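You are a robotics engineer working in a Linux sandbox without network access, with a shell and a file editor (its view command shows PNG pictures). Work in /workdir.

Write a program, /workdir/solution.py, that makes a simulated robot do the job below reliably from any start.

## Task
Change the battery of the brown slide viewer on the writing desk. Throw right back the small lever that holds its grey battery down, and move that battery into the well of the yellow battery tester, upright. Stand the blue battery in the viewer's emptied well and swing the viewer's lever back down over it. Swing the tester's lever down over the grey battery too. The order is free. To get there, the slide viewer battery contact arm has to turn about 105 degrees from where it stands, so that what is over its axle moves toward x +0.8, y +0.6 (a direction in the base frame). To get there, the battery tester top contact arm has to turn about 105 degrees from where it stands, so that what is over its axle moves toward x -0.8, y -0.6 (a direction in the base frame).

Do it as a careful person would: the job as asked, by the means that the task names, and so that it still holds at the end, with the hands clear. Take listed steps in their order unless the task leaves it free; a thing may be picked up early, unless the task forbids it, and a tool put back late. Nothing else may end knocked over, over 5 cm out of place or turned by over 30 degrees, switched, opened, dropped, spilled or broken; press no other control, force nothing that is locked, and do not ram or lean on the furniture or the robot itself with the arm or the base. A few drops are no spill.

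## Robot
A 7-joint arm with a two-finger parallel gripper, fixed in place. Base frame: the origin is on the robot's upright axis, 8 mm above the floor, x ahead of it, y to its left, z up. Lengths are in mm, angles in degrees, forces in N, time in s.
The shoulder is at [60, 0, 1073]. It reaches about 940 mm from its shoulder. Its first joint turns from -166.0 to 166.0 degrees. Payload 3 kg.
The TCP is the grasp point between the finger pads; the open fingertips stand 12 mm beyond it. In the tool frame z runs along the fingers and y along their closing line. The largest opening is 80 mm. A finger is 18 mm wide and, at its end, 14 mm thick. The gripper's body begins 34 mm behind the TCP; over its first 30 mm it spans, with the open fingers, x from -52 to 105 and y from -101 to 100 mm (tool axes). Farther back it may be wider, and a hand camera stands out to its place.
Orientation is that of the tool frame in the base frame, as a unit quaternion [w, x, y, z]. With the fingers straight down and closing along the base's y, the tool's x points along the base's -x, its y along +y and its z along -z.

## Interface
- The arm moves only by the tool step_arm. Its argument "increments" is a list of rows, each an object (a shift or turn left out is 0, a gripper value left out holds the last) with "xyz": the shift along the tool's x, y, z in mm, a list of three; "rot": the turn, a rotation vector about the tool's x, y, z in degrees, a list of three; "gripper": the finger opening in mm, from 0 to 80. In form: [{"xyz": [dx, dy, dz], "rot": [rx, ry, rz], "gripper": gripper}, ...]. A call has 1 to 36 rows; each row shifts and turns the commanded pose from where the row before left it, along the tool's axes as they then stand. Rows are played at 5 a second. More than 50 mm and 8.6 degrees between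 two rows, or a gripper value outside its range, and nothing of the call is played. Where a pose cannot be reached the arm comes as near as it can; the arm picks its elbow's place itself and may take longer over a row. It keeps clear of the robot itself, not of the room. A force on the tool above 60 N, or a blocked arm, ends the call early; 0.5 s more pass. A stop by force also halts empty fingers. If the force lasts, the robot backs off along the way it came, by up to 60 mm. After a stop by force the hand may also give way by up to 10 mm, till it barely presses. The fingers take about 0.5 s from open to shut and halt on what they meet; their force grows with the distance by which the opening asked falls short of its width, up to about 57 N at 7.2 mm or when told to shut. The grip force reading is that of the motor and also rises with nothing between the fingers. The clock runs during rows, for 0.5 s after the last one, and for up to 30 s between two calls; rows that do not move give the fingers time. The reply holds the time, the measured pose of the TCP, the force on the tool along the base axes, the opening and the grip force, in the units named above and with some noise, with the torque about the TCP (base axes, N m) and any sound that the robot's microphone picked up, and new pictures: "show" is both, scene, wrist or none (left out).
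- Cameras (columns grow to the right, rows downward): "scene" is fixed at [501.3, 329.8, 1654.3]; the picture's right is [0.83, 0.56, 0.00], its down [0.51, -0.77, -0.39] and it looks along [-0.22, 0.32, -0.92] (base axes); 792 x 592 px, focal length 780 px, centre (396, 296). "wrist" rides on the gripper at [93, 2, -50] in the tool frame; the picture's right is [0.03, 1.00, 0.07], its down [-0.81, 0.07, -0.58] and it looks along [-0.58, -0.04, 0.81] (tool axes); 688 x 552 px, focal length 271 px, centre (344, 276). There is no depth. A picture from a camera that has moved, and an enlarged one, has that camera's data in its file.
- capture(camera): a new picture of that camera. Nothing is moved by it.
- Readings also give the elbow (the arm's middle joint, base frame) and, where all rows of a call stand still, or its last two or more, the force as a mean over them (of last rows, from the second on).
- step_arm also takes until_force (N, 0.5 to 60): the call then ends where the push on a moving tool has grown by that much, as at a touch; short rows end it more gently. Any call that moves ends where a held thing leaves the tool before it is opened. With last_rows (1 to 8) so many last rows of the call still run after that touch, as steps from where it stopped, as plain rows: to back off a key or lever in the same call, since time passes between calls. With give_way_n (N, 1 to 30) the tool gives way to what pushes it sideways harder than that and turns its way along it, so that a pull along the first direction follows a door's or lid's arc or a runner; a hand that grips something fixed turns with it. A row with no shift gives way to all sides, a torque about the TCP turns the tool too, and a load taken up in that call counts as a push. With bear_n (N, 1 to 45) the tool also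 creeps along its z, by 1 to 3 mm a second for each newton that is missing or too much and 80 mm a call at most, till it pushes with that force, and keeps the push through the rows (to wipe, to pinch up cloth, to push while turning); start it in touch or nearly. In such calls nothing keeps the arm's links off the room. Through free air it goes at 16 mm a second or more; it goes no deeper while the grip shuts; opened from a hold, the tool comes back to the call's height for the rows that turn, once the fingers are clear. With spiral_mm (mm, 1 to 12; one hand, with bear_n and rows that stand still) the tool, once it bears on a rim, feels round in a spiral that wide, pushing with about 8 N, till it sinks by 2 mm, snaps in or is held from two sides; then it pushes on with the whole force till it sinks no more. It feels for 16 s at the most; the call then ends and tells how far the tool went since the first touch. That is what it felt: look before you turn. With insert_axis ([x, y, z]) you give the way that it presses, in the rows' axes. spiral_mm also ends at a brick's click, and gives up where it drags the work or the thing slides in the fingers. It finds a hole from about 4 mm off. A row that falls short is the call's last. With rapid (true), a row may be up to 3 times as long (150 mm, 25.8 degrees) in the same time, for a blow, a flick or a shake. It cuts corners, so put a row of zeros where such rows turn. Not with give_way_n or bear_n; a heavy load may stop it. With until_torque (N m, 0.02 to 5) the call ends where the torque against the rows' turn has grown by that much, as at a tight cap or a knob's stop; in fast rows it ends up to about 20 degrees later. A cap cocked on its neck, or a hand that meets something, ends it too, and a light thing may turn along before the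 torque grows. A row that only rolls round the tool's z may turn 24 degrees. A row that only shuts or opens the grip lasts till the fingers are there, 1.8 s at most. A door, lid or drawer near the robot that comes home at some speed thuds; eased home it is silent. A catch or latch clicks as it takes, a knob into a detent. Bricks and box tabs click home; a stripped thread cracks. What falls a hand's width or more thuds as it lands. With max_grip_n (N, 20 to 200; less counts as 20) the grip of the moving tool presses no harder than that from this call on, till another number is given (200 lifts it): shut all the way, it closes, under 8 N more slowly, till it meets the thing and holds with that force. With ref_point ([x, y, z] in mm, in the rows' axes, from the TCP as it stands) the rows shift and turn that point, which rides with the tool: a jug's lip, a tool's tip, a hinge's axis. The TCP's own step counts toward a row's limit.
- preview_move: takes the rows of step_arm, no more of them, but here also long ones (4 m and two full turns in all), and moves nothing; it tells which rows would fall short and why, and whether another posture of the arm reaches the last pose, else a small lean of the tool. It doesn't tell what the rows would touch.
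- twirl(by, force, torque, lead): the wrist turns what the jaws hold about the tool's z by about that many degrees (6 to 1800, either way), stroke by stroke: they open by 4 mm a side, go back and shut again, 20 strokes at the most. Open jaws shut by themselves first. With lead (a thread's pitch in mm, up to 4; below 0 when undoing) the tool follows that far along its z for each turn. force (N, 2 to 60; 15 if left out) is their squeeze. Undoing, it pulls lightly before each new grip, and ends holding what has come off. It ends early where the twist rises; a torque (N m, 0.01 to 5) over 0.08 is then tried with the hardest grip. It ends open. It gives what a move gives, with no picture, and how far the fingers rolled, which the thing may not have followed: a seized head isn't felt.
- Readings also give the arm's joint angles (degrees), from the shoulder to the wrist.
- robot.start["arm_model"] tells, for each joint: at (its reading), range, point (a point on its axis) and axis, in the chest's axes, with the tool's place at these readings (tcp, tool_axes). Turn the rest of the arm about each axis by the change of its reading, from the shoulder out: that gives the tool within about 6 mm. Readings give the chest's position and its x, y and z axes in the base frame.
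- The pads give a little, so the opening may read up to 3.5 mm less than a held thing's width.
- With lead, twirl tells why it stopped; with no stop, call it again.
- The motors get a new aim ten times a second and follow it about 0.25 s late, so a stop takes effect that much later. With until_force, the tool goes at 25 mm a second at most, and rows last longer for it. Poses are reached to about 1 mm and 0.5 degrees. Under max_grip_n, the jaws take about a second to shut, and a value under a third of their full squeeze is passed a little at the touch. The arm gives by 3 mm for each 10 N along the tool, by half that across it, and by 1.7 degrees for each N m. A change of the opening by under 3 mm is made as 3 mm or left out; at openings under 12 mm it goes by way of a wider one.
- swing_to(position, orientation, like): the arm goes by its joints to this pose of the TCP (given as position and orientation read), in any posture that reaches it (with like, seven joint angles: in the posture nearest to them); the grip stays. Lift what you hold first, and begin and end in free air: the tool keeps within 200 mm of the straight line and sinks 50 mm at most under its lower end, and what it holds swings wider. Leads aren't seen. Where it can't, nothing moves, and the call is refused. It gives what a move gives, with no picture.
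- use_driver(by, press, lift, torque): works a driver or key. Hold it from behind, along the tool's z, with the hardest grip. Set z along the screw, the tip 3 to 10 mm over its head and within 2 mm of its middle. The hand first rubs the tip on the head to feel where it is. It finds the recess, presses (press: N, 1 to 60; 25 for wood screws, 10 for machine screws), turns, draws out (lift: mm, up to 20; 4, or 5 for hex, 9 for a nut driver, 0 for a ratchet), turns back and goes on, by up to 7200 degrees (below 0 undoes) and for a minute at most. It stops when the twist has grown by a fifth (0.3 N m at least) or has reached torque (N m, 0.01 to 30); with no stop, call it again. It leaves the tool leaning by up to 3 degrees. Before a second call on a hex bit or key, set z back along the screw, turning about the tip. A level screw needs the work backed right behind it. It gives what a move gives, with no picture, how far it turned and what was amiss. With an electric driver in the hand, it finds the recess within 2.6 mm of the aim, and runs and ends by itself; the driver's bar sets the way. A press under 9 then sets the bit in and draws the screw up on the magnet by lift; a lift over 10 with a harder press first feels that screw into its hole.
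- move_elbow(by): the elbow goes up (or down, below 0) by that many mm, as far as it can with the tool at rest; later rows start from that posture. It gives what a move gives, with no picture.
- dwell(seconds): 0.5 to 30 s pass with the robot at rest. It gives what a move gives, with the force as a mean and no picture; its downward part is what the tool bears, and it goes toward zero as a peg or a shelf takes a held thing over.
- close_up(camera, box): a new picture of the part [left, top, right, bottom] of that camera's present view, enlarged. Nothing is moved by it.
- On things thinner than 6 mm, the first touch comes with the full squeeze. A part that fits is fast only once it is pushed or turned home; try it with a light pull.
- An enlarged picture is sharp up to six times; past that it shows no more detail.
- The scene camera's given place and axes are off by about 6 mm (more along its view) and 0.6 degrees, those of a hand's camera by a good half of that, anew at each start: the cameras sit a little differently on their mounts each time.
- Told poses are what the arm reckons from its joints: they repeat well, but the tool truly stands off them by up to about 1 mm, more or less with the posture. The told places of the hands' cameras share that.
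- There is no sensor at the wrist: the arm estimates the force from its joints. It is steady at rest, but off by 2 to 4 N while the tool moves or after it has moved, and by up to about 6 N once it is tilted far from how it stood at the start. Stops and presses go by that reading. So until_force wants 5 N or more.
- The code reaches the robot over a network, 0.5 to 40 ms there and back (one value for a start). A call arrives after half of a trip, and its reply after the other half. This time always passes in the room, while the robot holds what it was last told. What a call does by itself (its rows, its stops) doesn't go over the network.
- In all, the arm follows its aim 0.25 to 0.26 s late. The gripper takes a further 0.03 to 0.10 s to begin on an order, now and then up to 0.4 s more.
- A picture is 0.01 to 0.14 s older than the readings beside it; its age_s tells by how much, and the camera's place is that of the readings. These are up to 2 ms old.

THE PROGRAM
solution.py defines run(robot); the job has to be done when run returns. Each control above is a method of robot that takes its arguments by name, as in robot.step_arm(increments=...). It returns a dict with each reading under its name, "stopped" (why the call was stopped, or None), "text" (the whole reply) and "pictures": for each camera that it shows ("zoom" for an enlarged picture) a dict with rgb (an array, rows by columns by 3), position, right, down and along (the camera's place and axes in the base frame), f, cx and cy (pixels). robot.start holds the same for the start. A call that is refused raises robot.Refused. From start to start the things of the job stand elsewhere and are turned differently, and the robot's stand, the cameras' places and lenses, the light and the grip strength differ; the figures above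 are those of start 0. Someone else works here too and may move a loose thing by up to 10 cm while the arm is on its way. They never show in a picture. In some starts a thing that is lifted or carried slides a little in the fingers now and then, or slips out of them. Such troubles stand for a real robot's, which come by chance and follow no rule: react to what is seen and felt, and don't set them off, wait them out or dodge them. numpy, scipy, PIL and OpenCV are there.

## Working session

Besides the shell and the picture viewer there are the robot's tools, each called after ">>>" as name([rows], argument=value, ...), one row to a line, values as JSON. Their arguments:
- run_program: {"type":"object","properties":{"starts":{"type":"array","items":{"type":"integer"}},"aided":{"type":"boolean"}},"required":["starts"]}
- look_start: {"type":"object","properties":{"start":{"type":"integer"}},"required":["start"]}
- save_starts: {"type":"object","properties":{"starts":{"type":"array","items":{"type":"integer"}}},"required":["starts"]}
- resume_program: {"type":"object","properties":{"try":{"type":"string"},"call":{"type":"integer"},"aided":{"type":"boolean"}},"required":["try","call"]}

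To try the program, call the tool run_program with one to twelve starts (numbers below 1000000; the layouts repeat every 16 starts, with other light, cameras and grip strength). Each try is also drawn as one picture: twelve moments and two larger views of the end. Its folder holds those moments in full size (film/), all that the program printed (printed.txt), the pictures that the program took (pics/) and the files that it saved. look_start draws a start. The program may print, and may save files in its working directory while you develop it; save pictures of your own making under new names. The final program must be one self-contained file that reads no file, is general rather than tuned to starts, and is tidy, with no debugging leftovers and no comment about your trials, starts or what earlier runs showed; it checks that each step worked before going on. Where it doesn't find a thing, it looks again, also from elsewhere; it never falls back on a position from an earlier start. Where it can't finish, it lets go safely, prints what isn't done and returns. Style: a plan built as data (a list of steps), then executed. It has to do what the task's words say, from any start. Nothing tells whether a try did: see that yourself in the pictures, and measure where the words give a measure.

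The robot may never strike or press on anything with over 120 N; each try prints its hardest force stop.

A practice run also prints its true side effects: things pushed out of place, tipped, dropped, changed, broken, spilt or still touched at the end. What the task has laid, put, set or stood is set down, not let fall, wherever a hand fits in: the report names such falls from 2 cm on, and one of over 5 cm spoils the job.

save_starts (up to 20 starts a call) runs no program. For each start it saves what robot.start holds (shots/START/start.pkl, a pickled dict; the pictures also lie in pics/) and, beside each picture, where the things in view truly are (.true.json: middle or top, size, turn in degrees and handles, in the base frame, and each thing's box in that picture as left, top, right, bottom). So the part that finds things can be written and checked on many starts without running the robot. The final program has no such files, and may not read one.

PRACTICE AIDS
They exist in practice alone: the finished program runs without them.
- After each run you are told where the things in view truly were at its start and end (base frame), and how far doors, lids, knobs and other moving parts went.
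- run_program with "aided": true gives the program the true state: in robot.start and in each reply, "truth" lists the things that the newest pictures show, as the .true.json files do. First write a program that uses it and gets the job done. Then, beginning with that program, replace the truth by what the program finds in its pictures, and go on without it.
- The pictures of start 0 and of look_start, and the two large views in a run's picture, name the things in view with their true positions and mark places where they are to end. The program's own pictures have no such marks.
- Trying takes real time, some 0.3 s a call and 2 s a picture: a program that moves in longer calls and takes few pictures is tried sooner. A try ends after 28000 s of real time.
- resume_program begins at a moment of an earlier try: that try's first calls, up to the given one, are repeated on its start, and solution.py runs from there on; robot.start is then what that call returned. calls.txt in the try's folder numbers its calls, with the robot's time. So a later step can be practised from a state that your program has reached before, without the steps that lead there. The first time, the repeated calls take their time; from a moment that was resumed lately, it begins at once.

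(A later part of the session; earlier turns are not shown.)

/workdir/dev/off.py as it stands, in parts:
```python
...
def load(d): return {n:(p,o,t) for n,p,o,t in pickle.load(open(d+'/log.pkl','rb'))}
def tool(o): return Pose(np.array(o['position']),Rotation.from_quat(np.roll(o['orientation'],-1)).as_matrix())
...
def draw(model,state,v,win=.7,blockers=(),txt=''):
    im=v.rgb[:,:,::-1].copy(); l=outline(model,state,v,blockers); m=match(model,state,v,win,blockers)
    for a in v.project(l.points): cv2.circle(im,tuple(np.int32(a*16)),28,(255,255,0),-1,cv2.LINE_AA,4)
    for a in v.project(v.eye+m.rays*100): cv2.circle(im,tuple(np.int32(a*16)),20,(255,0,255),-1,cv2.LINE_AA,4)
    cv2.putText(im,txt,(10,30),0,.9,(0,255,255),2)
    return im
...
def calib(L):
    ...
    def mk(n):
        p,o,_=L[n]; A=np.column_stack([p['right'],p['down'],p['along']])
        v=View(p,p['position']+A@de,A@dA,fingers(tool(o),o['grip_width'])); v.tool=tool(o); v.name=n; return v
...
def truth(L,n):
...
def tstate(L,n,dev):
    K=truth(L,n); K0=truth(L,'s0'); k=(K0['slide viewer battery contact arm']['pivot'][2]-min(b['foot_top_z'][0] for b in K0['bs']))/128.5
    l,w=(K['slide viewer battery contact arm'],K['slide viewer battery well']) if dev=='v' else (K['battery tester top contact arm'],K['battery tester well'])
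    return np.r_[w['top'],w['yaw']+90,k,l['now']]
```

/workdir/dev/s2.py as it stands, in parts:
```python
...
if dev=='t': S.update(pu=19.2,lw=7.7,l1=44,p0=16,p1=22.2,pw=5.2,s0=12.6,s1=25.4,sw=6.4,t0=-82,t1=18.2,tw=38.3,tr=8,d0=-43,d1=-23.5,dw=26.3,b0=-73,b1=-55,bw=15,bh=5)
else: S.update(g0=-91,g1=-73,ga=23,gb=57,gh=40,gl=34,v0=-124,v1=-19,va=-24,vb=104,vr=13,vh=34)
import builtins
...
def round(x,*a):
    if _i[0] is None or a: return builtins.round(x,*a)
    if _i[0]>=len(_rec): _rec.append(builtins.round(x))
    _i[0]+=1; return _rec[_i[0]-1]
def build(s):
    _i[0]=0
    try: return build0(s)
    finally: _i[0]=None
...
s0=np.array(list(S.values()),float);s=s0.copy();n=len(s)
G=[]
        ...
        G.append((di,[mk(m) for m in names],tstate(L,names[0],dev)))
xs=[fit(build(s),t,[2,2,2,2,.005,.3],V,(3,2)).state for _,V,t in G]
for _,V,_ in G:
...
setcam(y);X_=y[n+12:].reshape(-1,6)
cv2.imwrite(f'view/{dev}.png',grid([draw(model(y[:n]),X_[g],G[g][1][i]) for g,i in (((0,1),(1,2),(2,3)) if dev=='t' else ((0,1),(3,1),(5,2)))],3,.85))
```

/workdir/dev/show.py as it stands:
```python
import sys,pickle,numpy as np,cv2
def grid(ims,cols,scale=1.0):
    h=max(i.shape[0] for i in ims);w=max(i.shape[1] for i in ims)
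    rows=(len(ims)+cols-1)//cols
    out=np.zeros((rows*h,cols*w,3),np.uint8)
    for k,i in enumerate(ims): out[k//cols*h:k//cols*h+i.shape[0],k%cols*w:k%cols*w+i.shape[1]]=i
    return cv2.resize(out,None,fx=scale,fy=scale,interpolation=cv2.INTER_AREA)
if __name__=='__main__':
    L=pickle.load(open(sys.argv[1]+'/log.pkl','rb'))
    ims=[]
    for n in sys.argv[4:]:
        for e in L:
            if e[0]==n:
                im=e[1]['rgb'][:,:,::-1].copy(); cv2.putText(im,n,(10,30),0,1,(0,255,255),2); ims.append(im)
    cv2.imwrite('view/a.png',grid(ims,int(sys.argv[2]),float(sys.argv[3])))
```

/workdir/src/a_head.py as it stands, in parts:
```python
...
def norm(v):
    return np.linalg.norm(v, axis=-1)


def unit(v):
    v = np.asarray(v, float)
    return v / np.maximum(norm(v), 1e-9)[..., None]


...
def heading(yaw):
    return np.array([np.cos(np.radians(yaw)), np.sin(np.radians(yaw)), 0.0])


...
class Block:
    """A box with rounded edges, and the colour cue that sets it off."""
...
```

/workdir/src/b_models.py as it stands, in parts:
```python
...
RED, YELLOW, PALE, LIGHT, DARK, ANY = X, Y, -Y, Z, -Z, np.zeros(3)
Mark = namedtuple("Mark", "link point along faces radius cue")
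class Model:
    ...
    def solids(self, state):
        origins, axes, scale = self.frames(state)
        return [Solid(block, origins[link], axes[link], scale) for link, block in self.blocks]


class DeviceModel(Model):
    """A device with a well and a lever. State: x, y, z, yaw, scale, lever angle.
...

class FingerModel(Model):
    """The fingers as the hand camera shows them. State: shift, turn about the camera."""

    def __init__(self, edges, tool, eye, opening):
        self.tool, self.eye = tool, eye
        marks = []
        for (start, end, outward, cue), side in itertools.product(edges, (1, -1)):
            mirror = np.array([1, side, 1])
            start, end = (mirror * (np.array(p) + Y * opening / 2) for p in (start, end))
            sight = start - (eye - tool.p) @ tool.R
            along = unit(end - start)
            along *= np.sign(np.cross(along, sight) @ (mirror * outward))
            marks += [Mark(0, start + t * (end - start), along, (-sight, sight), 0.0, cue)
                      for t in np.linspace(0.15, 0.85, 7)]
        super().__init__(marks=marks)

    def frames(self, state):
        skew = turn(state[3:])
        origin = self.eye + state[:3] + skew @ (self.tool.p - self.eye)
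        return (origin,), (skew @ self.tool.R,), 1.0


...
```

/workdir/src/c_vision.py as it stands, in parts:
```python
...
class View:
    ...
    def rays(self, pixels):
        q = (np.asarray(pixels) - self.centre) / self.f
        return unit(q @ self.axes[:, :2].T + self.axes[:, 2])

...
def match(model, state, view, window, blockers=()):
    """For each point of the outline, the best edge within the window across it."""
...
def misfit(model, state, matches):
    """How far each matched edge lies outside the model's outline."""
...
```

View /workdir/view/t.png

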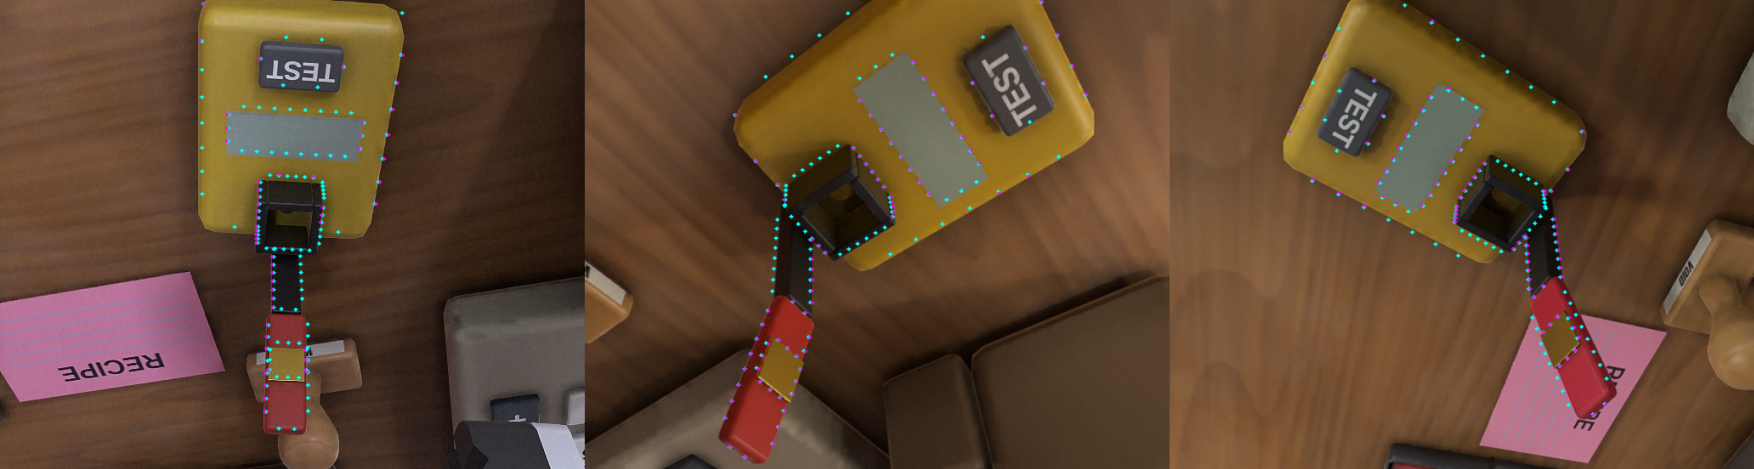

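View /workdir/view/v.png

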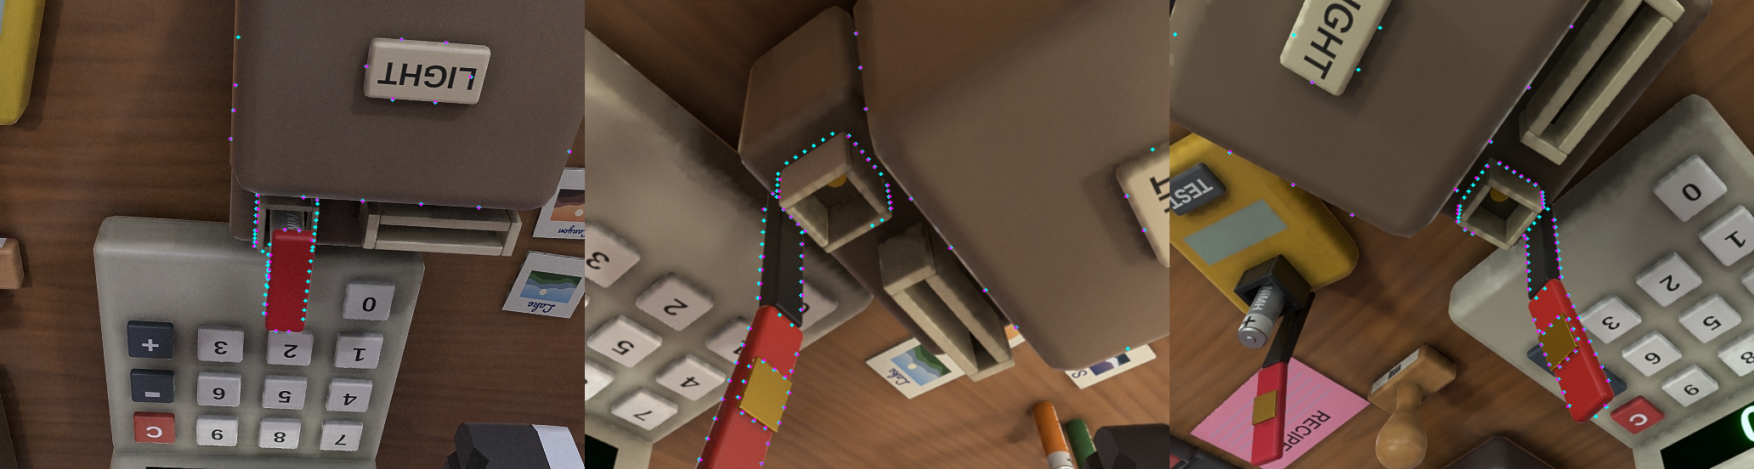

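```bash
cd /workdir && python - <<'E'
import json,numpy as np
np.set_printoptions(precision=3,suppress=True,linewidth=220)
d=json.load(open('shots/0/pics/000_scene.true.json'))
T=d['things'] if isinstance(d,dict) else d
for t in T:
    if 'batter' in t['name'] or 'viewer' in t['name']: print(t)
for s in range(16):
    d=json.load(open(f'shots/{s}/pics/000_scene.true.json'))
    T=d['things'] if isinstance(d,dict) else d
    K={t['name']:t for t in T}; bs=[t for t in T if t['name']=='battery']
    try:
        desk=min(b['foot_top_z'][0] for b in bs)
        V,Tt=K['slide viewer battery contact arm'],K['battery tester top contact arm']; vw,tw=K['slide viewer battery well'],K['battery tester well']
        k=(V['pivot'][2]-desk)/128.5
        print(s,round(k,3),np.array([vw['top'][2]-desk,V['pivot'][2]-vw['top'][2],np.hypot(*(np.array(V['pivot'])-vw['top'])[:2]),tw['top'][2]-desk,Tt['pivot'][2]-tw['top'][2],np.hypot(*(np.array(Tt['pivot'])-tw['top'])[:2])])/k,np.array(vw['size'])/k,np.array(tw['size'])/k,[np.array(b['size'])/k for b in bs[:2]],V['now'],Tt['now'])
    except Exception as e: print(s,e)
E
```

```text
{'name': 'slide viewer battery contact arm', 'centre': [472.0, 648.0, 846.0], 'handles': [[459.0, 639.0, 846.0]], 'moves': 'turns', 'axis': [-0.57, 0.82, 0.0], 'pivot': [489.0, 660.0, 845.0], 'now': 2.1, 'shut_open': [0.0, 110.0], 'box': [511, 332, 554, 346]}
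{'name': 'battery', 'centre': [473.0, 649.0, 817.0], 'size': [14.0, 13.0, 48.0], 'yaw': -55.0, 'tilt': 0, 'foot_top_z': [793.0, 841.0], 'box': [521, 346, 537, 357]}
{'name': 'battery tester well', 'top': [549.0, 535.0, 748.0], 'size': [18.0, 18.0], 'yaw': -53.0}
{'name': 'battery tester top contact arm', 'centre': [571.0, 551.0, 819.0], 'handles': [[575.0, 555.0, 834.0]], 'moves': 'turns', 'axis': [-0.6, 0.8, 0.0], 'pivot': [565.0, 547.0, 800.0], 'now': 110.0, 'shut_open': [0.0, 110.0], 'box': [551, 455, 579, 478]}
{'name': 'battery', 'centre': [225.0, 739.0, 745.0], 'size': [14.0, 13.0, 48.0], 'yaw': -47.0, 'tilt': 0, 'foot_top_z': [721.0, 770.0], 'box': [387, 202, 397, 227]}
{'name': 'slide viewer battery well', 'top': [473.0, 649.0, 793.0], 'size': [18.0, 18.0], 'yaw': -55.0}
{'name': 'battery tester test button', 'centre': [499.0, 497.0, 750.0], 'handles': [[499.0, 497.0, 753.0]], 'moves': 'slides', 'axis': [0.0, 0.0, -1.0], 'now': -0.0, 'shut_open': [0.0, 3.0], 'box': [466, 469, 483, 497]}
{'name': 'battery tester', 'centre': [526.0, 518.0, 759.0], 'size': [77.0, 104.0, 76.0], 'yaw': -53.0, 'tilt': 0, 'foot_top_z': [721.0, 797.0], 'box': [455, 447, 554, 520]}
0 0.965 [74.613 53.887 20.121 27.98  53.887 20.726] [18.653 18.653] [18.653 18.653] [array([14.508, 13.472, 49.742]), array([14.508, 13.472, 49.742])] 2.1 110.0
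1 0.934 [74.958 53.542 20.204 27.842 53.542 19.305] [19.275 19.275] [19.275 19.275] [array([13.921, 13.921, 50.329]), array([13.921, 13.921, 50.329])] 1.7 110.0
2 0.957 [74.175 54.325 19.959 27.163 54.325 20.579] [18.805 18.805] [18.805 18.805] [array([14.626, 13.581, 50.146]), array([14.626, 13.581, 50.146])] 2.2 110.0
3 0.942 [75.401 53.099 19.524 28.674 53.099 19.953] [19.116 19.116] [19.116 19.116] [array([13.806, 13.806, 49.913]), array([13.806, 13.806, 49.913])] 1.9 110.0
4 0.926 [74.508 53.992 20.086 28.076 52.912 20.288] [19.437 19.437] [19.437 19.437] [array([14.038, 14.038, 50.752]), array([14.038, 14.038, 50.752])] 2.1 110.0
5 0.926 [74.508 53.992 20.086 28.076 53.992 19.226] [19.437 19.437] [19.437 19.437] [array([14.038, 14.038, 50.752]), array([14.038, 14.038, 50.752])] 2.2 110.0
6 1.058 [75.588 52.912 20.221 28.346 53.857 20.287] [18.897 18.897] [18.897 18.897] [array([14.173, 13.228, 50.077]), array([14.173, 13.228, 50.077])] 2.4 110.0
7 0.926 [74.508 53.992 20.086 28.076 52.912 19.823] [19.437 19.437] [19.437 19.437] [array([14.038, 14.038, 50.752]), array([14.038, 14.038, 50.752])] 2.2 110.0
8 0.934 [74.958 53.542 19.745 27.842 53.542 19.658] [19.275 19.275] [19.275 19.275] [array([13.921, 13.921, 50.329]), array([13.921, 13.921, 50.329])] 2.0 110.0
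9 1.082 [74.881 53.619 20.359 27.734 53.619 20.275] [19.414 19.414] [19.414 19.414] [array([13.867, 13.867, 49.921]), array([13.867, 13.867, 49.921])] 2.3 110.0
10 0.973 [75.044 53.456 20.353 27.756 53.456 20.275] [18.504 18.504] [18.504 18.504] [array([14.392, 13.364, 50.372]), array([14.392, 13.364, 50.372])] 1.9 110.0
11 1.035 [75.361 53.139 20.105 28.019 53.139 20.105] [19.323 19.323] [19.323 19.323] [array([14.492, 13.526, 50.241]), array([14.492, 13.526, 50.241])] 2.3 110.0
12 0.949 [74.783 53.717 19.421 28.439 52.664 19.873] [18.959 18.959] [18.959 18.959] [array([13.693, 13.693, 50.557]), array([13.693, 13.693, 50.557])] 1.7 110.0
13 0.926 [74.508 53.992 20.743 28.076 53.992 20.288] [19.437 19.437] [19.437 19.437] [array([14.038, 14.038, 50.752]), array([14.038, 14.038, 50.752])] 2.2 110.0
14 1.043 [74.799 53.701 19.676 27.81  53.701 20.388] [19.179 19.179] [19.179 19.179] [array([14.384, 13.425, 50.825]), array([14.384, 13.425, 50.825])] 2.3 110.0
15 1.019 [74.55  53.95  19.862 27.466 53.95  20.198] [18.637 18.637] [18.637 18.637] [array([14.714, 13.733, 51.008]), array([14.714, 13.733, 51.008])] 1.8 110.0
```

```bash
cd /workdir && cat > dev/s3.py <<'E'
src=open('dev/s2.py').read()
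exec(src[:src.index('xs=[fit(')])
m0=build(s)
VS=[(g,v) for g,(_,V,t) in enumerate(G) for v in V]
xs=[fit(m0,G[g][2],[3,3,3,.5,0,0],[v],(5,3,1.5,1)).state for g,v in VS]
for (g,v),x in zip(VS,xs): print(g,v.name,(x-G[g][2])[:4],(x-G[g][2])[:3]@v.tool.R)
y=s.copy()
for win in (2,1.5,1.2,1,.8,.7):
    m=build(y); Ms=[match(m,x,v,win) for (g,v),x in zip(VS,xs)]
    for it in range(3):
        m=build(y); E=[misfit(m,x,[M]) for x,M in zip(xs,Ms)]; e=np.concatenate(E)
        J=np.zeros((len(e),n+4*len(VS)))
        for i in range(n):
            yy=y.copy(); yy[i]+=.01; mm=build(yy); J[:,i]=(np.concatenate([misfit(mm,x,[M]) for x,M in zip(xs,Ms)])-e)*100
        o=0
        for j,(x,M,ee) in enumerate(zip(xs,Ms,E)):
            for i in range(4):
                xx=x.copy(); xx[i]+=.01; J[o:o+len(ee),n+4*j+i]=(misfit(m,xx,[M])-ee)*100
            o+=len(ee)
        w=1/.25**2/(1+(e/(win/3))**2)**2
        pr=np.r_[np.where(np.arange(n)<2,1/.02,1/2.),np.tile([1/1.5,1/1.5,1/1.,1/.3],len(VS))]**2
        s0[:2]=20.1,53.6
        r=np.r_[y-s0,np.ravel([(x-G[g][2])[:4] for (g,v),x in zip(VS,xs)])]
        d=-np.linalg.solve((J.T*w)@J+np.diag(pr),(J.T*w)@e+pr*r)
        y=y+d[:n]
        for j,x in enumerate(xs): x[:4]+=d[n+4*j:n+4*j+4]
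    print(win,len(e),sum(len(M.expected) for M in Ms),np.median(abs(e)))
print({k:round(float(a),2) for k,a in zip(S,y)})
for (g,v),x in zip(VS,xs): print(g,v.name,(x-G[g][2])[:4],(x-G[g][2])[:3]@v.tool.R)
m=build(y)
cv2.imwrite(f'view/{dev}.png',grid([draw(m,xs[j],VS[j][1]) for j in ((1,7,13) if dev=='t' else (1,14,23))],3,.85))
E
(OMP_NUM_THREADS=1 timeout 500 python dev/s3.py t > t.txt 2>&1 &  OMP_NUM_THREADS=1 timeout 500 python dev/s3.py v > v.txt 2>&1; wait); cat t.txt v.txt
```

```text
Fit(state=array([ 0.31, -0.37, -1.36,  0.05,  0.1 , -0.12]), quality=np.float64(0.9843831986888443))
Fit(state=array([-4.33, -4.79,  8.12, -0.  , -0.02, -0.07]), quality=np.float64(0.9798559749239847))
Fit(state=array([-0.57, -0.39,  1.5 , -0.04, -0.07,  0.01]), quality=np.float64(0.9808130651747015))
0 zt0 [-3.01 -2.15  4.7   0.04] [ 3.69 -0.36 -4.69]
0 zt1 [-3.33 -2.19  4.75  0.09] [ 4.   -0.23 -4.74]
0 zt2 [-0.19 -4.    4.95 -0.35] [ 3.56 -0.18 -5.28]
0 zt3 [-4.39  1.94  4.84  0.62] [ 4.34 -0.08 -5.25]
0 zt4 [-3.8  -1.35  3.29  0.18] [ 2.51  0.03 -4.56]
1 zt0 [-1.49 -1.92  4.79  0.34] [ 2.4  -0.29 -4.8 ]
1 zt1 [-2.01 -2.38  5.42  0.3 ] [ 3.09 -0.24 -5.43]
1 zt2 [ 1.1  -4.03  4.81 -0.47] [ 3.71 -0.36 -5.17]
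1 zt3 [-3.    0.63  4.99  0.71] [ 2.62  0.11 -5.24]
1 zt4 [-2.19 -2.13  3.49  0.22] [ 1.5  -0.48 -4.36]
2 zt0 [-3.51 -2.17  3.79 -0.12] [ 4.12 -0.39 -3.77]
2 zt1 [-3.77 -2.43  4.73 -0.1 ] [ 4.44 -0.51 -4.74]
2 zt2 [-0.84 -5.94  5.42 -0.29] [ 5.49 -0.11 -5.92]
2 zt3 [-4.27  1.91  4.98  0.47] [ 4.2  -0.4  -5.38]
2 zt4 [-4.33 -2.37  2.58  0.08] [ 3.51 -1.09 -4.19]
2 1812 1856 0.08622372956754182
1.5 1791 1857 0.07352251279423712
1.2 1783 1858 0.07068689109152215
1 1776 1859 0.07045702144922783
0.8 1770 1860 0.06769672558933909
0.7 1758 1861 0.06655759000095807
{'pu': 20.11, 'pz': 53.6, 'l0': 3.63, 'l1': 45.24, 'lw': 7.88, 'lt': 3.2, 'lr': 2.28, 'cw': 13.22, 'ch': 17.69, 'p0': 16.49, 'p1': 23.2, 'pw': 5.71, 's0': 12.27, 's1': 26.71, 'sw': 7.15, 'sz': 3.48, 'ci': 9.5, 't0': -85.0, 't1': 18.95, 'tw': 39.12, 'tr': 8.28, 'd0': -44.87, 'd1': -24.52, 'dw': 27.59, 'b0': -74.68, 'b1': -56.61, 'bw': 15.91, 'bh': 3.92}
0 zt0 [-0.35 -0.13 -0.21  0.12] [0.37 0.06 0.21]
0 zt1 [-0.33  0.17 -0.01  0.18] [0.2  0.31 0.01]
0 zt2 [-0.12 -0.12  0.26 -0.11] [ 0.11  0.1  -0.27]
0 zt3 [-0.49  0.43 -0.08  0.38] [0.63 0.18 0.03]
0 zt4 [0.05 0.4  0.04 0.1 ] [-0.18  0.36  0.03]
1 zt0 [ 0.6   0.23 -0.19  0.28] [-0.58 -0.27  0.19]
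1 zt1 [0.64 0.27 0.21 0.26] [-0.64 -0.26 -0.21]
1 zt2 [ 0.13 -0.08 -0.39 -0.09] [ 0.13 -0.12  0.38]
1 zt3 [ 1.01 -0.2  -0.07  0.44] [-1.02 -0.02  0.16]
1 zt4 [1.01 0.16 0.14 0.18] [-0.9  -0.45  0.21]
2 zt0 [-1.32 -1.21 -0.1  -0.1 ] [ 1.72 -0.5   0.11]
2 zt1 [-1.39 -1.39  0.7  -0.07] [ 1.86 -0.63 -0.7 ]
2 zt2 [-0.09 -2.31  0.21 -0.27] [ 2.27 -0.27 -0.41]
2 zt3 [-1.09 -0.01 -0.09  0.11] [ 0.95 -0.54  0.  ]
2 zt4 [-0.96 -1.54 -0.27 -0.03] [ 1.35 -1.21 -0.25]
Fit(state=array([ 0.31, -0.37, -1.36,  0.05,  0.1 , -0.12]), quality=np.float64(0.9843831986888443))
Fit(state=array([-4.33, -4.79,  8.12, -0.  , -0.02, -0.07]), quality=np.float64(0.9798559749239847))
Fit(state=array([-0.57, -0.39,  1.5 , -0.04, -0.07,  0.01]), quality=np.float64(0.9808130651747015))
0 zv0 [ 0.05 -0.29 -1.54 -0.04] [ 0.17 -0.24  1.54]
0 zv1 [-0.03 -0.3  -1.05  0.08] [ 0.23 -0.19  1.05]
0 zv2 [ 0.06  0.51 -1.79 -0.07] [-0.34 -0.14  1.83]
0 zv3 [ 1.02  0.03 -1.32 -0.01] [-0.88  0.19  1.41]
0 zv4 [ 1.84  0.52 -2.68  0.05] [-0.67 -0.65  3.16]
1 zve0 [-0.29 -0.51 -1.69 -0.13] [ 0.57 -0.15  1.69]
1 zve1 [ 0.07  1.7  -3.49 -0.18] [-1.34 -0.4   3.62]
1 zve2 [ 0.29 -0.   -2.16 -0.28] [-0.1   0.03  2.17]
2 zv0 [-0.23 -1.14 -1.57  0.08] [ 0.91 -0.73  1.57]
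2 zv1 [ 0.59 -0.61 -1.18 -0.08] [-0.07 -0.85  1.18]
2 zv2 [ 0.44  0.28 -2.01 -0.  ] [-0.06 -0.46  2.02]
2 zv3 [ 1.35 -0.52 -0.85  0.07] [-1.36 -0.15  0.97]
2 zv4 [-0.11 -0.66 -0.43  0.01] [ 0.55 -0.52  0.24]
3 zve0 [-0.33 -1.64 -1.37 -0.15] [ 1.3  -1.05  1.37]
3 zve1 [ 0.59  0.44 -3.17 -0.25] [-0.12 -0.61  3.2 ]
3 zve2 [-0.46 -1.1  -0.51 -0.12] [ 0.2  -1.18  0.49]
4 zv0 [-0.44 -1.97 -0.02 -0.13] [ 1.85 -0.8   0.02]
4 zv1 [-0.5  -1.87  0.14 -0.17] [ 1.81 -0.69 -0.14]
4 zv2 [ 0.74 -1.01 -1.01 -0.04] [ 1.27 -0.38  0.91]
4 zv3 [ 0.3  -0.91 -0.61 -0.03] [-0.27 -0.91  0.64]
4 zv4 [ 0.62 -1.12 -1.3  -0.1 ] [ 0.8  -1.24  1.08]
5 zve0 [-0.71 -2.29 -0.44 -0.07] [ 2.28 -0.72  0.44]
5 zve1 [ 0.42 -1.27 -2.03 -0.24] [1.5  0.05 1.91]
5 zve2 [ 0.51 -1.15 -1.98 -0.23] [-0.34 -1.15  2.02]
2 1507 1568 0.09983360733588142
1.5 1525 1614 0.08519887810601334
1.2 1511 1618 0.07765587538880458
1 1494 1619 0.07439353249025976
0.8 1479 1619 0.07093659574027922
0.7 1452 1619 0.06905375447186013
{'pu': 20.11, 'pz': 53.59, 'l0': 2.78, 'l1': 45.66, 'lw': 7.76, 'lt': 3.04, 'lr': 1.95, 'cw': 12.51, 'ch': 17.65, 'p0': 16.66, 'p1': 23.23, 'pw': 5.81, 's0': 12.8, 's1': 26.81, 'sw': 7.14, 'sz': 3.92, 'ci': 9.5, 'g0': -91.84, 'g1': -71.92, 'ga': 21.44, 'gb': 54.46, 'gh': 40.57, 'gl': 36.03, 'v0': -123.72, 'v1': -19.66, 'va': -25.33, 'vb': 105.56, 'vr': 13.76, 'vh': 32.76}
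0 zv0 [-0.3  -0.65 -0.23  0.  ] [ 0.68 -0.24  0.23]
0 zv1 [-0.32 -0.64  0.23  0.04] [ 0.69 -0.22 -0.22]
0 zv2 [ 0.21 -0.11 -0.83 -0.17] [ 0.22 -0.18  0.81]
0 zv3 [ 0.27 -0.1  -0.42  0.06] [-0.24 -0.06  0.45]
0 zv4 [ 0.23 -0.26 -0.52  0.14] [ 0.16 -0.34  0.49]
1 zve0 [-0.51 -0.76 -0.3  -0.13] [ 0.9  -0.16  0.29]
1 zve1 [ 0.43  0.37 -1.21 -0.47] [-0.18 -0.5   1.23]
1 zve2 [ 0.29  0.12 -0.92  0.11] [-0.19  0.16  0.94]
2 zv0 [-0.27 -1.1  -0.13  0.02] [ 0.91 -0.67  0.13]
2 zv1 [ 0.64 -0.46 -0.4   0.05] [-0.19 -0.77  0.39]
2 zv2 [ 0.43 -0.02 -1.41 -0.18] [ 0.18 -0.43  1.4 ]
2 zv3 [ 1.81 -0.55 -0.74  0.06] [-1.82 -0.07  0.9 ]
2 zv4 [ 1.03 -0.32 -0.14  0.08] [-0.63 -0.8   0.41]
3 zve0 [ 0.18 -1.27  0.02 -0.49] [ 0.67 -1.09 -0.02]
3 zve1 [ 0.61 -0.27 -1.43 -0.73] [ 0.43 -0.59  1.4 ]
3 zve2 [-0.65 -0.74  0.76 -0.02] [ 0.36 -0.89 -0.8 ]
4 zv0 [-0.11 -1.61  0.74 -0.38] [ 1.37 -0.86 -0.74]
4 zv1 [-0.23 -1.75  0.89 -0.35] [ 1.55 -0.84 -0.9 ]
4 zv2 [ 0.85 -1.43 -0.05 -0.43] [ 1.63 -0.34 -0.08]
4 zv3 [ 0.26 -0.93 -0.28 -0.09] [-0.26 -0.93  0.3 ]
4 zv4 [-0.27 -2.07  0.13 -0.18] [ 1.46 -1.3  -0.74]
5 zve0 [-0.52 -2.06  0.43 -0.1 ] [ 1.98 -0.75 -0.43]
5 zve1 [ 0.76 -2.2  -0.04 -0.35] [ 2.32  0.05 -0.16]
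5 zve2 [-0.34 -1.13 -0.18  0.16] [ 0.36 -1.13  0.15]
```

```bash
cd /workdir && sed -i 's/g0=-91,g1=-73,ga=23,gb=57,gh=40,gl=34/g0=-92,g1=-72,ga=20.5,gb=59.5,gh=40,gl=34/' dev/s2.py && OMP_NUM_THREADS=1 timeout 500 python dev/s3.py v | grep pu; python -c "
import cv2,numpy as np
cv2.imwrite('view/a.png',np.vstack([cv2.imread('view/t.png'),cv2.imread('view/v.png')]))"
```

```text
{'pu': 20.11, 'pz': 53.59, 'l0': 2.69, 'l1': 45.79, 'lw': 7.76, 'lt': 3.0, 'lr': 1.94, 'cw': 12.5, 'ch': 17.63, 'p0': 16.67, 'p1': 23.25, 'pw': 5.8, 's0': 12.81, 's1': 26.81, 'sw': 7.13, 'sz': 3.92, 'ci': 9.5, 'g0': -91.76, 'g1': -71.75, 'ga': 20.22, 'gb': 59.95, 'gh': 39.14, 'gl': 34.54, 'v0': -123.3, 'v1': -19.11, 'va': -25.46, 'vb': 106.09, 'vr': 12.71, 'vh': 30.98}
```

View /workdir/view/a.png

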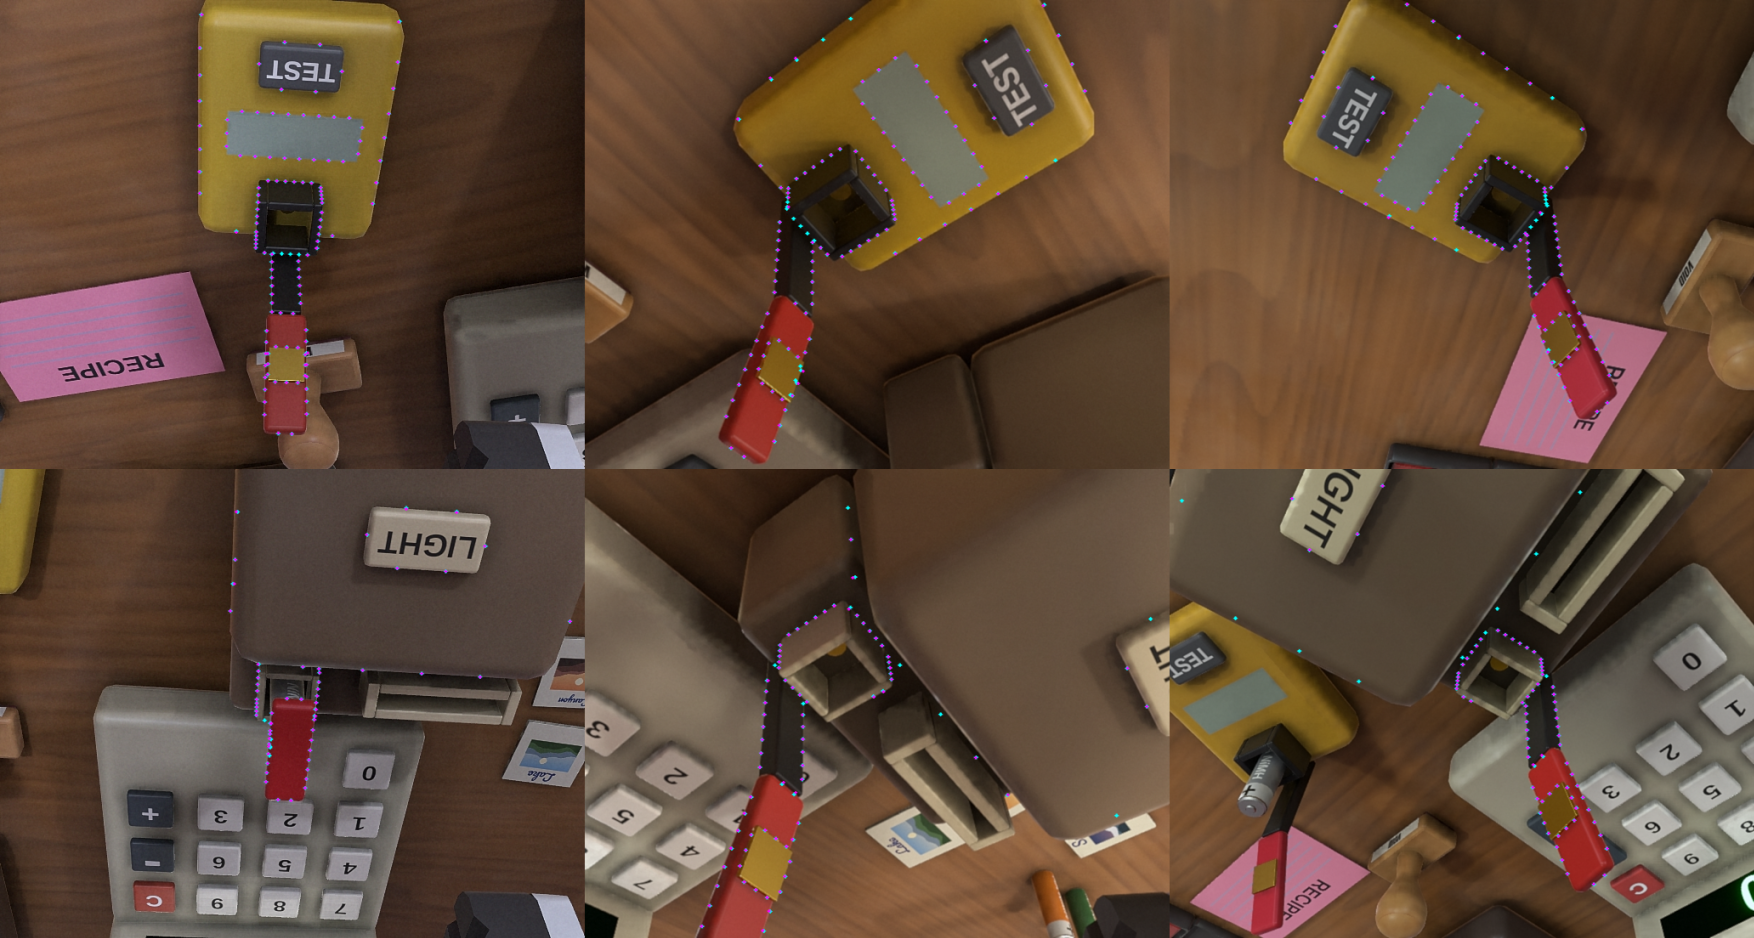

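```bash
cd /workdir && python dev/show.py runs/007_start9 4 0.7 zp0 zq0 zh0 zi0 zj0 zb0 zb1 zp1 zq1 zh1 zi1 zj1
```

```text
(no output)
```

View /workdir/view/a.png

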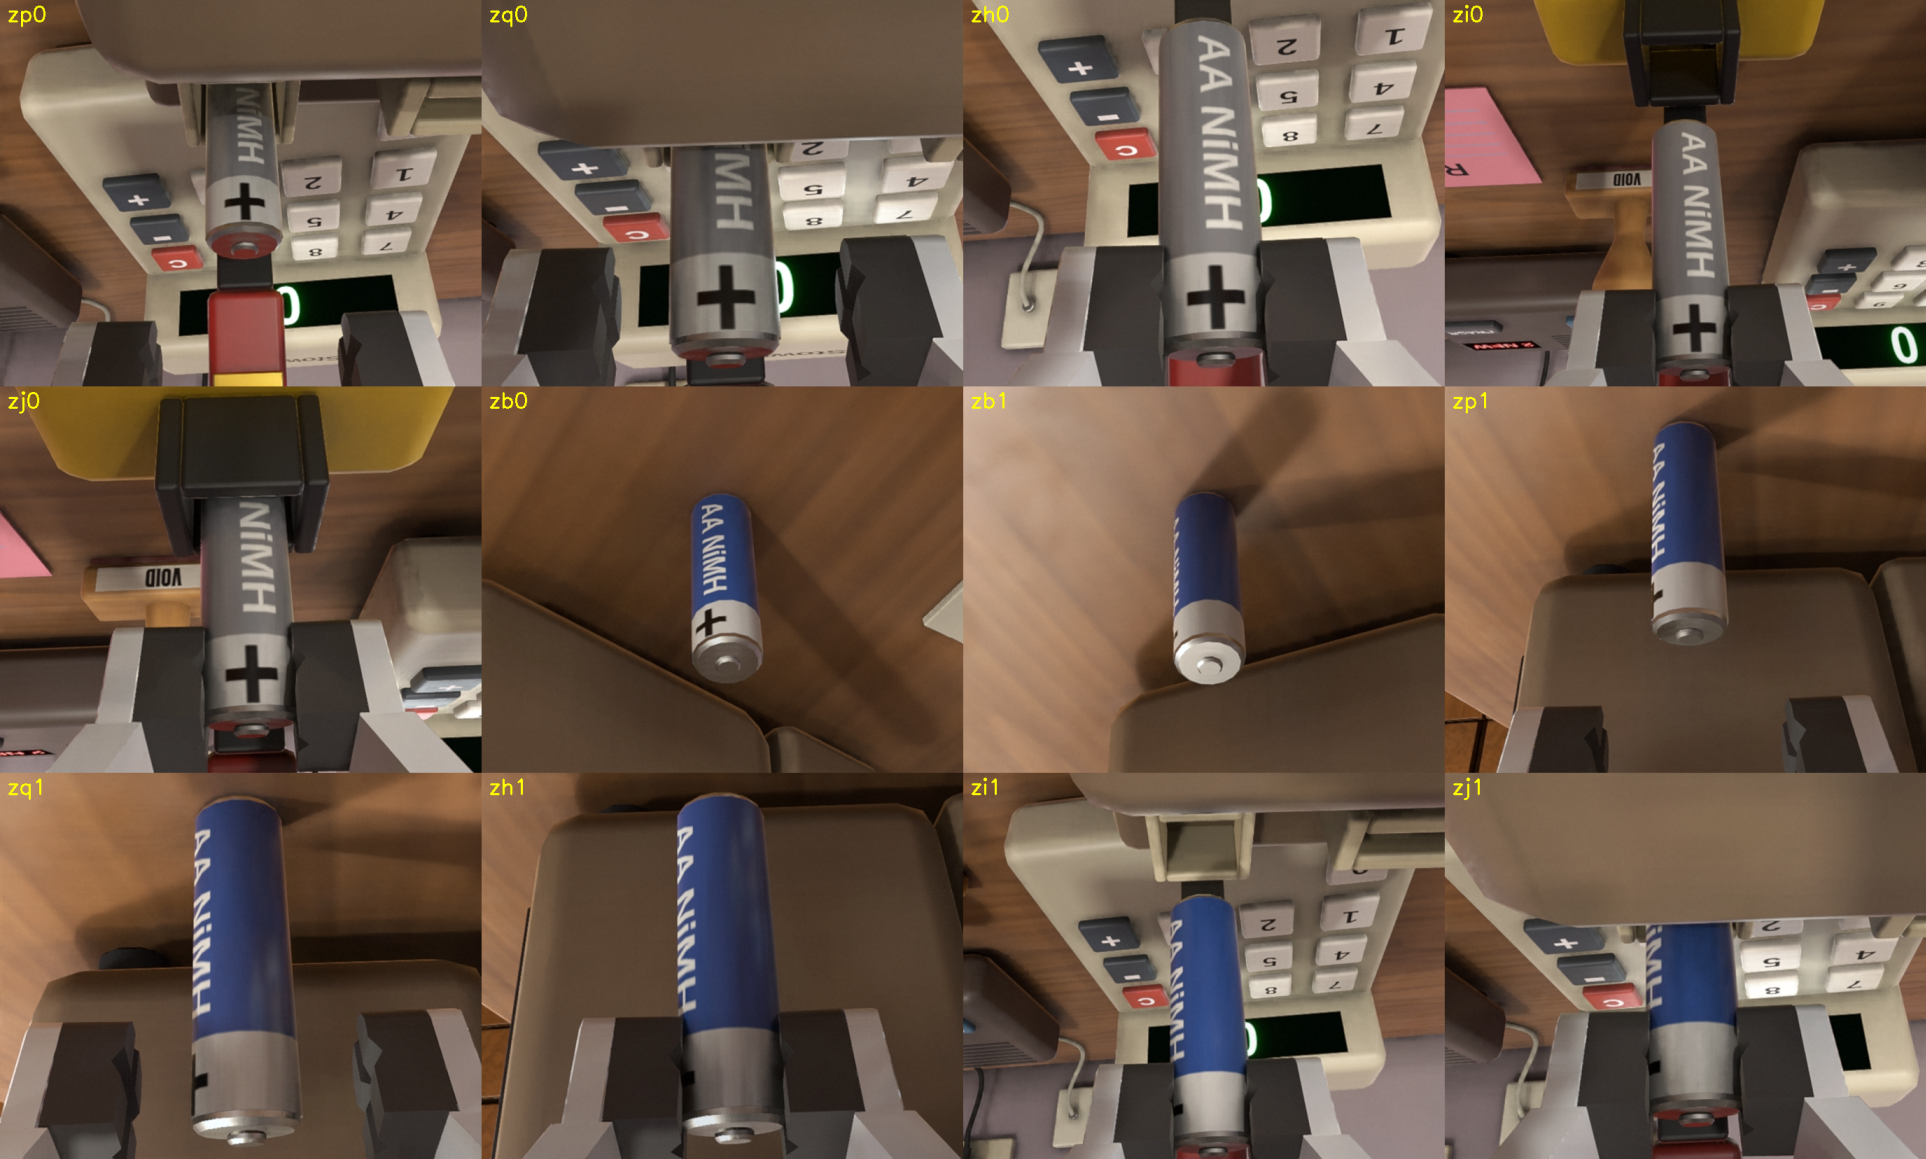

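```bash
cd /workdir && python - <<'E'
s=open('src/b_models.py').read()
s=s.replace('''class FingerModel(Model):''','''class BatteryModel(Model):
    """An AA cell. State: the middle of its foot, the direction to its plus end, scale."""

    RADIUS, BAND, SHOULDER, LENGTH = 7.1, 36.0, 48.6, 50.3

    def __init__(self, cue):
        marks = []
        for yaw, z in itertools.product(range(0, 360, 90), np.linspace(3, 45, 15)):
            marks.append(Mark(0, z * Z, -Z, (heading(yaw), heading(yaw + 90)), self.RADIUS,
                              cue if z < self.BAND else ANY))
        for out in map(heading, range(0, 360, 15)):
            rim, along = (self.RADIUS - 0.8) * out, np.cross(Z, out)
            marks += [Mark(0, rim + 0.8 * Z, -along, (out, -Z), 0.8, ANY),
                      Mark(0, rim + (self.SHOULDER - 0.8) * Z, along, (out, Z), 0.8, ANY),
                      Mark(0, self.RADIUS * out + self.BAND * Z, -along, (out, ANY), 0.0, LIGHT)]
        super().__init__([(0, Block((-7, -7, 0), (7, 7, self.LENGTH), 6.5))], marks)

    def frames(self, state):
        axis = unit(state[3:6])
        side = unit(np.cross(axis, (0.5, -0.7, -0.5)))
        return (state[:3],), (np.column_stack([side, np.cross(axis, side), axis]),), state[6]


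class FingerModel(Model):''')
s+='''
LEVER = (Block((-45.5, -7.8, -3.1), (3.0, 7.8, 3.1), 2.1, RED),
         Block((-26.8, -7.1, -3.8), (-12.6, 7.1, -3.1), 0.0, YELLOW, 4))     # contact plate
POST = Block((16.6, -5.8, 0.0), (23.2, 5.8, 50.6), 0.7, DARK, 6)

VIEWER = DeviceModel(
    (POST,
     Block((-12.5, -12.5, 0.0), (12.5, 12.5, 17.7), 0.7, ANY, 4),            # well
     Block((-91.8, 20.2, 34.6), (-71.8, 60.0, 39.3), 1.2, LIGHT, 8),         # button
     Block((-124.0, -24.8, -74.8), (-21.5, 104.8, 35.0), 13.0, ANY, 20),     # housing
     Block((-24.0, -25.0, -74.8), (19.0, 105.0, 0.0), 6.0, None, 20),        # ledge
     Block((-8.0, 28.0, 0.0), (10.0, 92.0, 24.0), 1.0, None, 15)),           # slide slot
    LEVER, axle=(20.1, 0.0, 53.6), floor=74.8)

TESTER = DeviceModel(
    (POST,
     Block((-13.1, -13.1, 0.0), (13.1, 13.1, 17.7), 0.7, DARK, 4),           # well
     Block((-74.7, -15.9, 0.0), (-56.6, 15.9, 3.9), 1.0, PALE, 10),          # button
     Block((-44.9, -27.6, 0.3), (-24.5, 27.6, 0.3), 0.0, PALE, 7),           # display
     Block((-85.0, -39.1, -27.9), (19.0, 39.1, 0.0), 8.3, YELLOW, 12)),      # housing
    LEVER, axle=(20.1, 0.0, 53.6), floor=27.9)

'''
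open('src/b_models.py','w').write(s)
E
cat > dev/b1.py <<'E'
exec(open('dev/off.py').read())
ims=[];D=[]
for d in ['runs/007_start10','runs/007_start9','runs/007_start4']:
    L=load(d); mk,f=calib(L)
    for n in 'zp0 zq0 zh0 zi0 zb0 zb1 zp1 zq1 zh1 zi1'.split():
        v=mk(n); K=truth(L,n[1:]); tv,tt=tstate(L,n,'v'),tstate(L,n,'t'); k=tv[4]
        c=v.eye+v.rays(v.size/2)*130
        b=min(K['bs'],key=lambda b:norm(np.cross(np.array(b['centre'])-v.eye,v.rays(v.size/2))))
        t=np.r_[np.array(b['centre'])-Z*25.15*k,Z,k]
        m=BatteryModel(ANY if n in 'zp0 zq0 zh0 zi0' else PALE); bl=VIEWER.solids(tv)+TESTER.solids(tt)
        f=fit(m,t,[2,2,2,.03,.03,0,0],[v],(3,1.5,.7),bl)
        print(n,(f.state-t)[:3]@v.tool.R,np.degrees(f.state[3:5]),round(f.quality,2),b['tilt'])
        M=match(m,f.state,v,1.5,bl); e=misfit(m,f.state,[M]); kind=np.where(M.index<60,0,1+(M.index-60)%3)
        D.append([np.median(e[kind==i]) if (kind==i).any() else np.nan for i in range(4)])
        if d[-1]=='4': ims.append(draw(m,f.state,v,.7,bl,n))
print(np.nanmedian(D,0),np.nanstd(D,0))
cv2.imwrite('view/a.png',grid([ims[i] for i in (0,2,3,4,6,9)],3,.85))
E
python dev/b1.py
```

```text
zp0 [ 0.38 -0.34  0.32] [-0.   -0.07] 0.56 0
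zq0 [-1.37 -0.35  1.44] [0.09 1.18] 0.59 0
zh0 [ 1.76 -0.21 -1.19] [0.81 1.04] 0.67 0
zi0 [ 0.08 -0.17  0.56] [-0.44  0.39] 0.63 0
zb0 [ 0.29 -0.09 -0.83] [-1.81 -0.04] 0.79 0
zb1 [-0.99 -0.34  1.05] [-0.53  0.89] 0.73 0
zp1 [-0.63 -0.4   0.61] [-0.94  1.13] 0.75 0
zq1 [-1.03 -0.57  0.95] [0.78 0.07] 0.72 0
zh1 [ 0.42 -0.29  0.01] [-0.41  0.08] 0.72 0
zi1 [0. 0. 0.] [0. 0.] 0.0 0
zp0 [ 0.44  0.21 -0.24] [-0.13 -0.4 ] 0.64 0
zq0 [-0.65 -0.16 -1.1 ] [0.11 0.16] 0.62 0
zh0 [-0.7  -0.36  0.83] [-0.03 -0.08] 0.64 1
zi0 [ 1.8  -1.05 -1.31] [0.23 1.48] 0.69 1
zb0 [-0.95 -0.23 -1.28] [-2.17  0.37] 0.77 0
zb1 [-1.31  0.34 -0.9 ] [-0.56  1.92] 0.69 0
zp1 [-1.76  0.14  1.25] [-0.11  1.12] 0.62 0
zq1 [-0.47 -0.05 -1.4 ] [ 1.17 -1.24] 0.71 0
zh1 [ 0.74  0.58 -1.81] [ 1.06 -0.74] 0.75 0
zi1 [-1.31 -0.81  1.4 ] [-0.32  0.88] 0.67 1
zp0 [ 0.33 -0.4   1.55] [-0.14  0.36] 0.57 0
zq0 [ 0.71 -0.55 -0.91] [ 0.01 -0.31] 0.66 0
zh0 [ 2.09 -1.23 -1.6 ] [0.69 1.12] 0.74 0
zi0 [ 0.26 -0.84  0.64] [-0.08  0.23] 0.65 0
zb0 [ 0.38  0.08 -0.8 ] [-1.29 -0.07] 0.75 0
zb1 [0.32 0.63 0.22] [-0.74  0.79] 0.67 0
zp1 [-0.83  0.45  1.48] [-0.29 -0.09] 0.73 0
zq1 [ 0.98  0.76 -1.21] [ 0.95 -0.86] 0.79 0
zh1 [ 0.64  0.07 -0.46] [ 0.71 -0.65] 0.8 0
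zi1 [ 1.85 -1.08 -1.13] [0.42 0.7 ] 0.85 1
[ 0.03 -0.01 -0.06 -1.02] [0.1  0.05 0.53 0.56]
```

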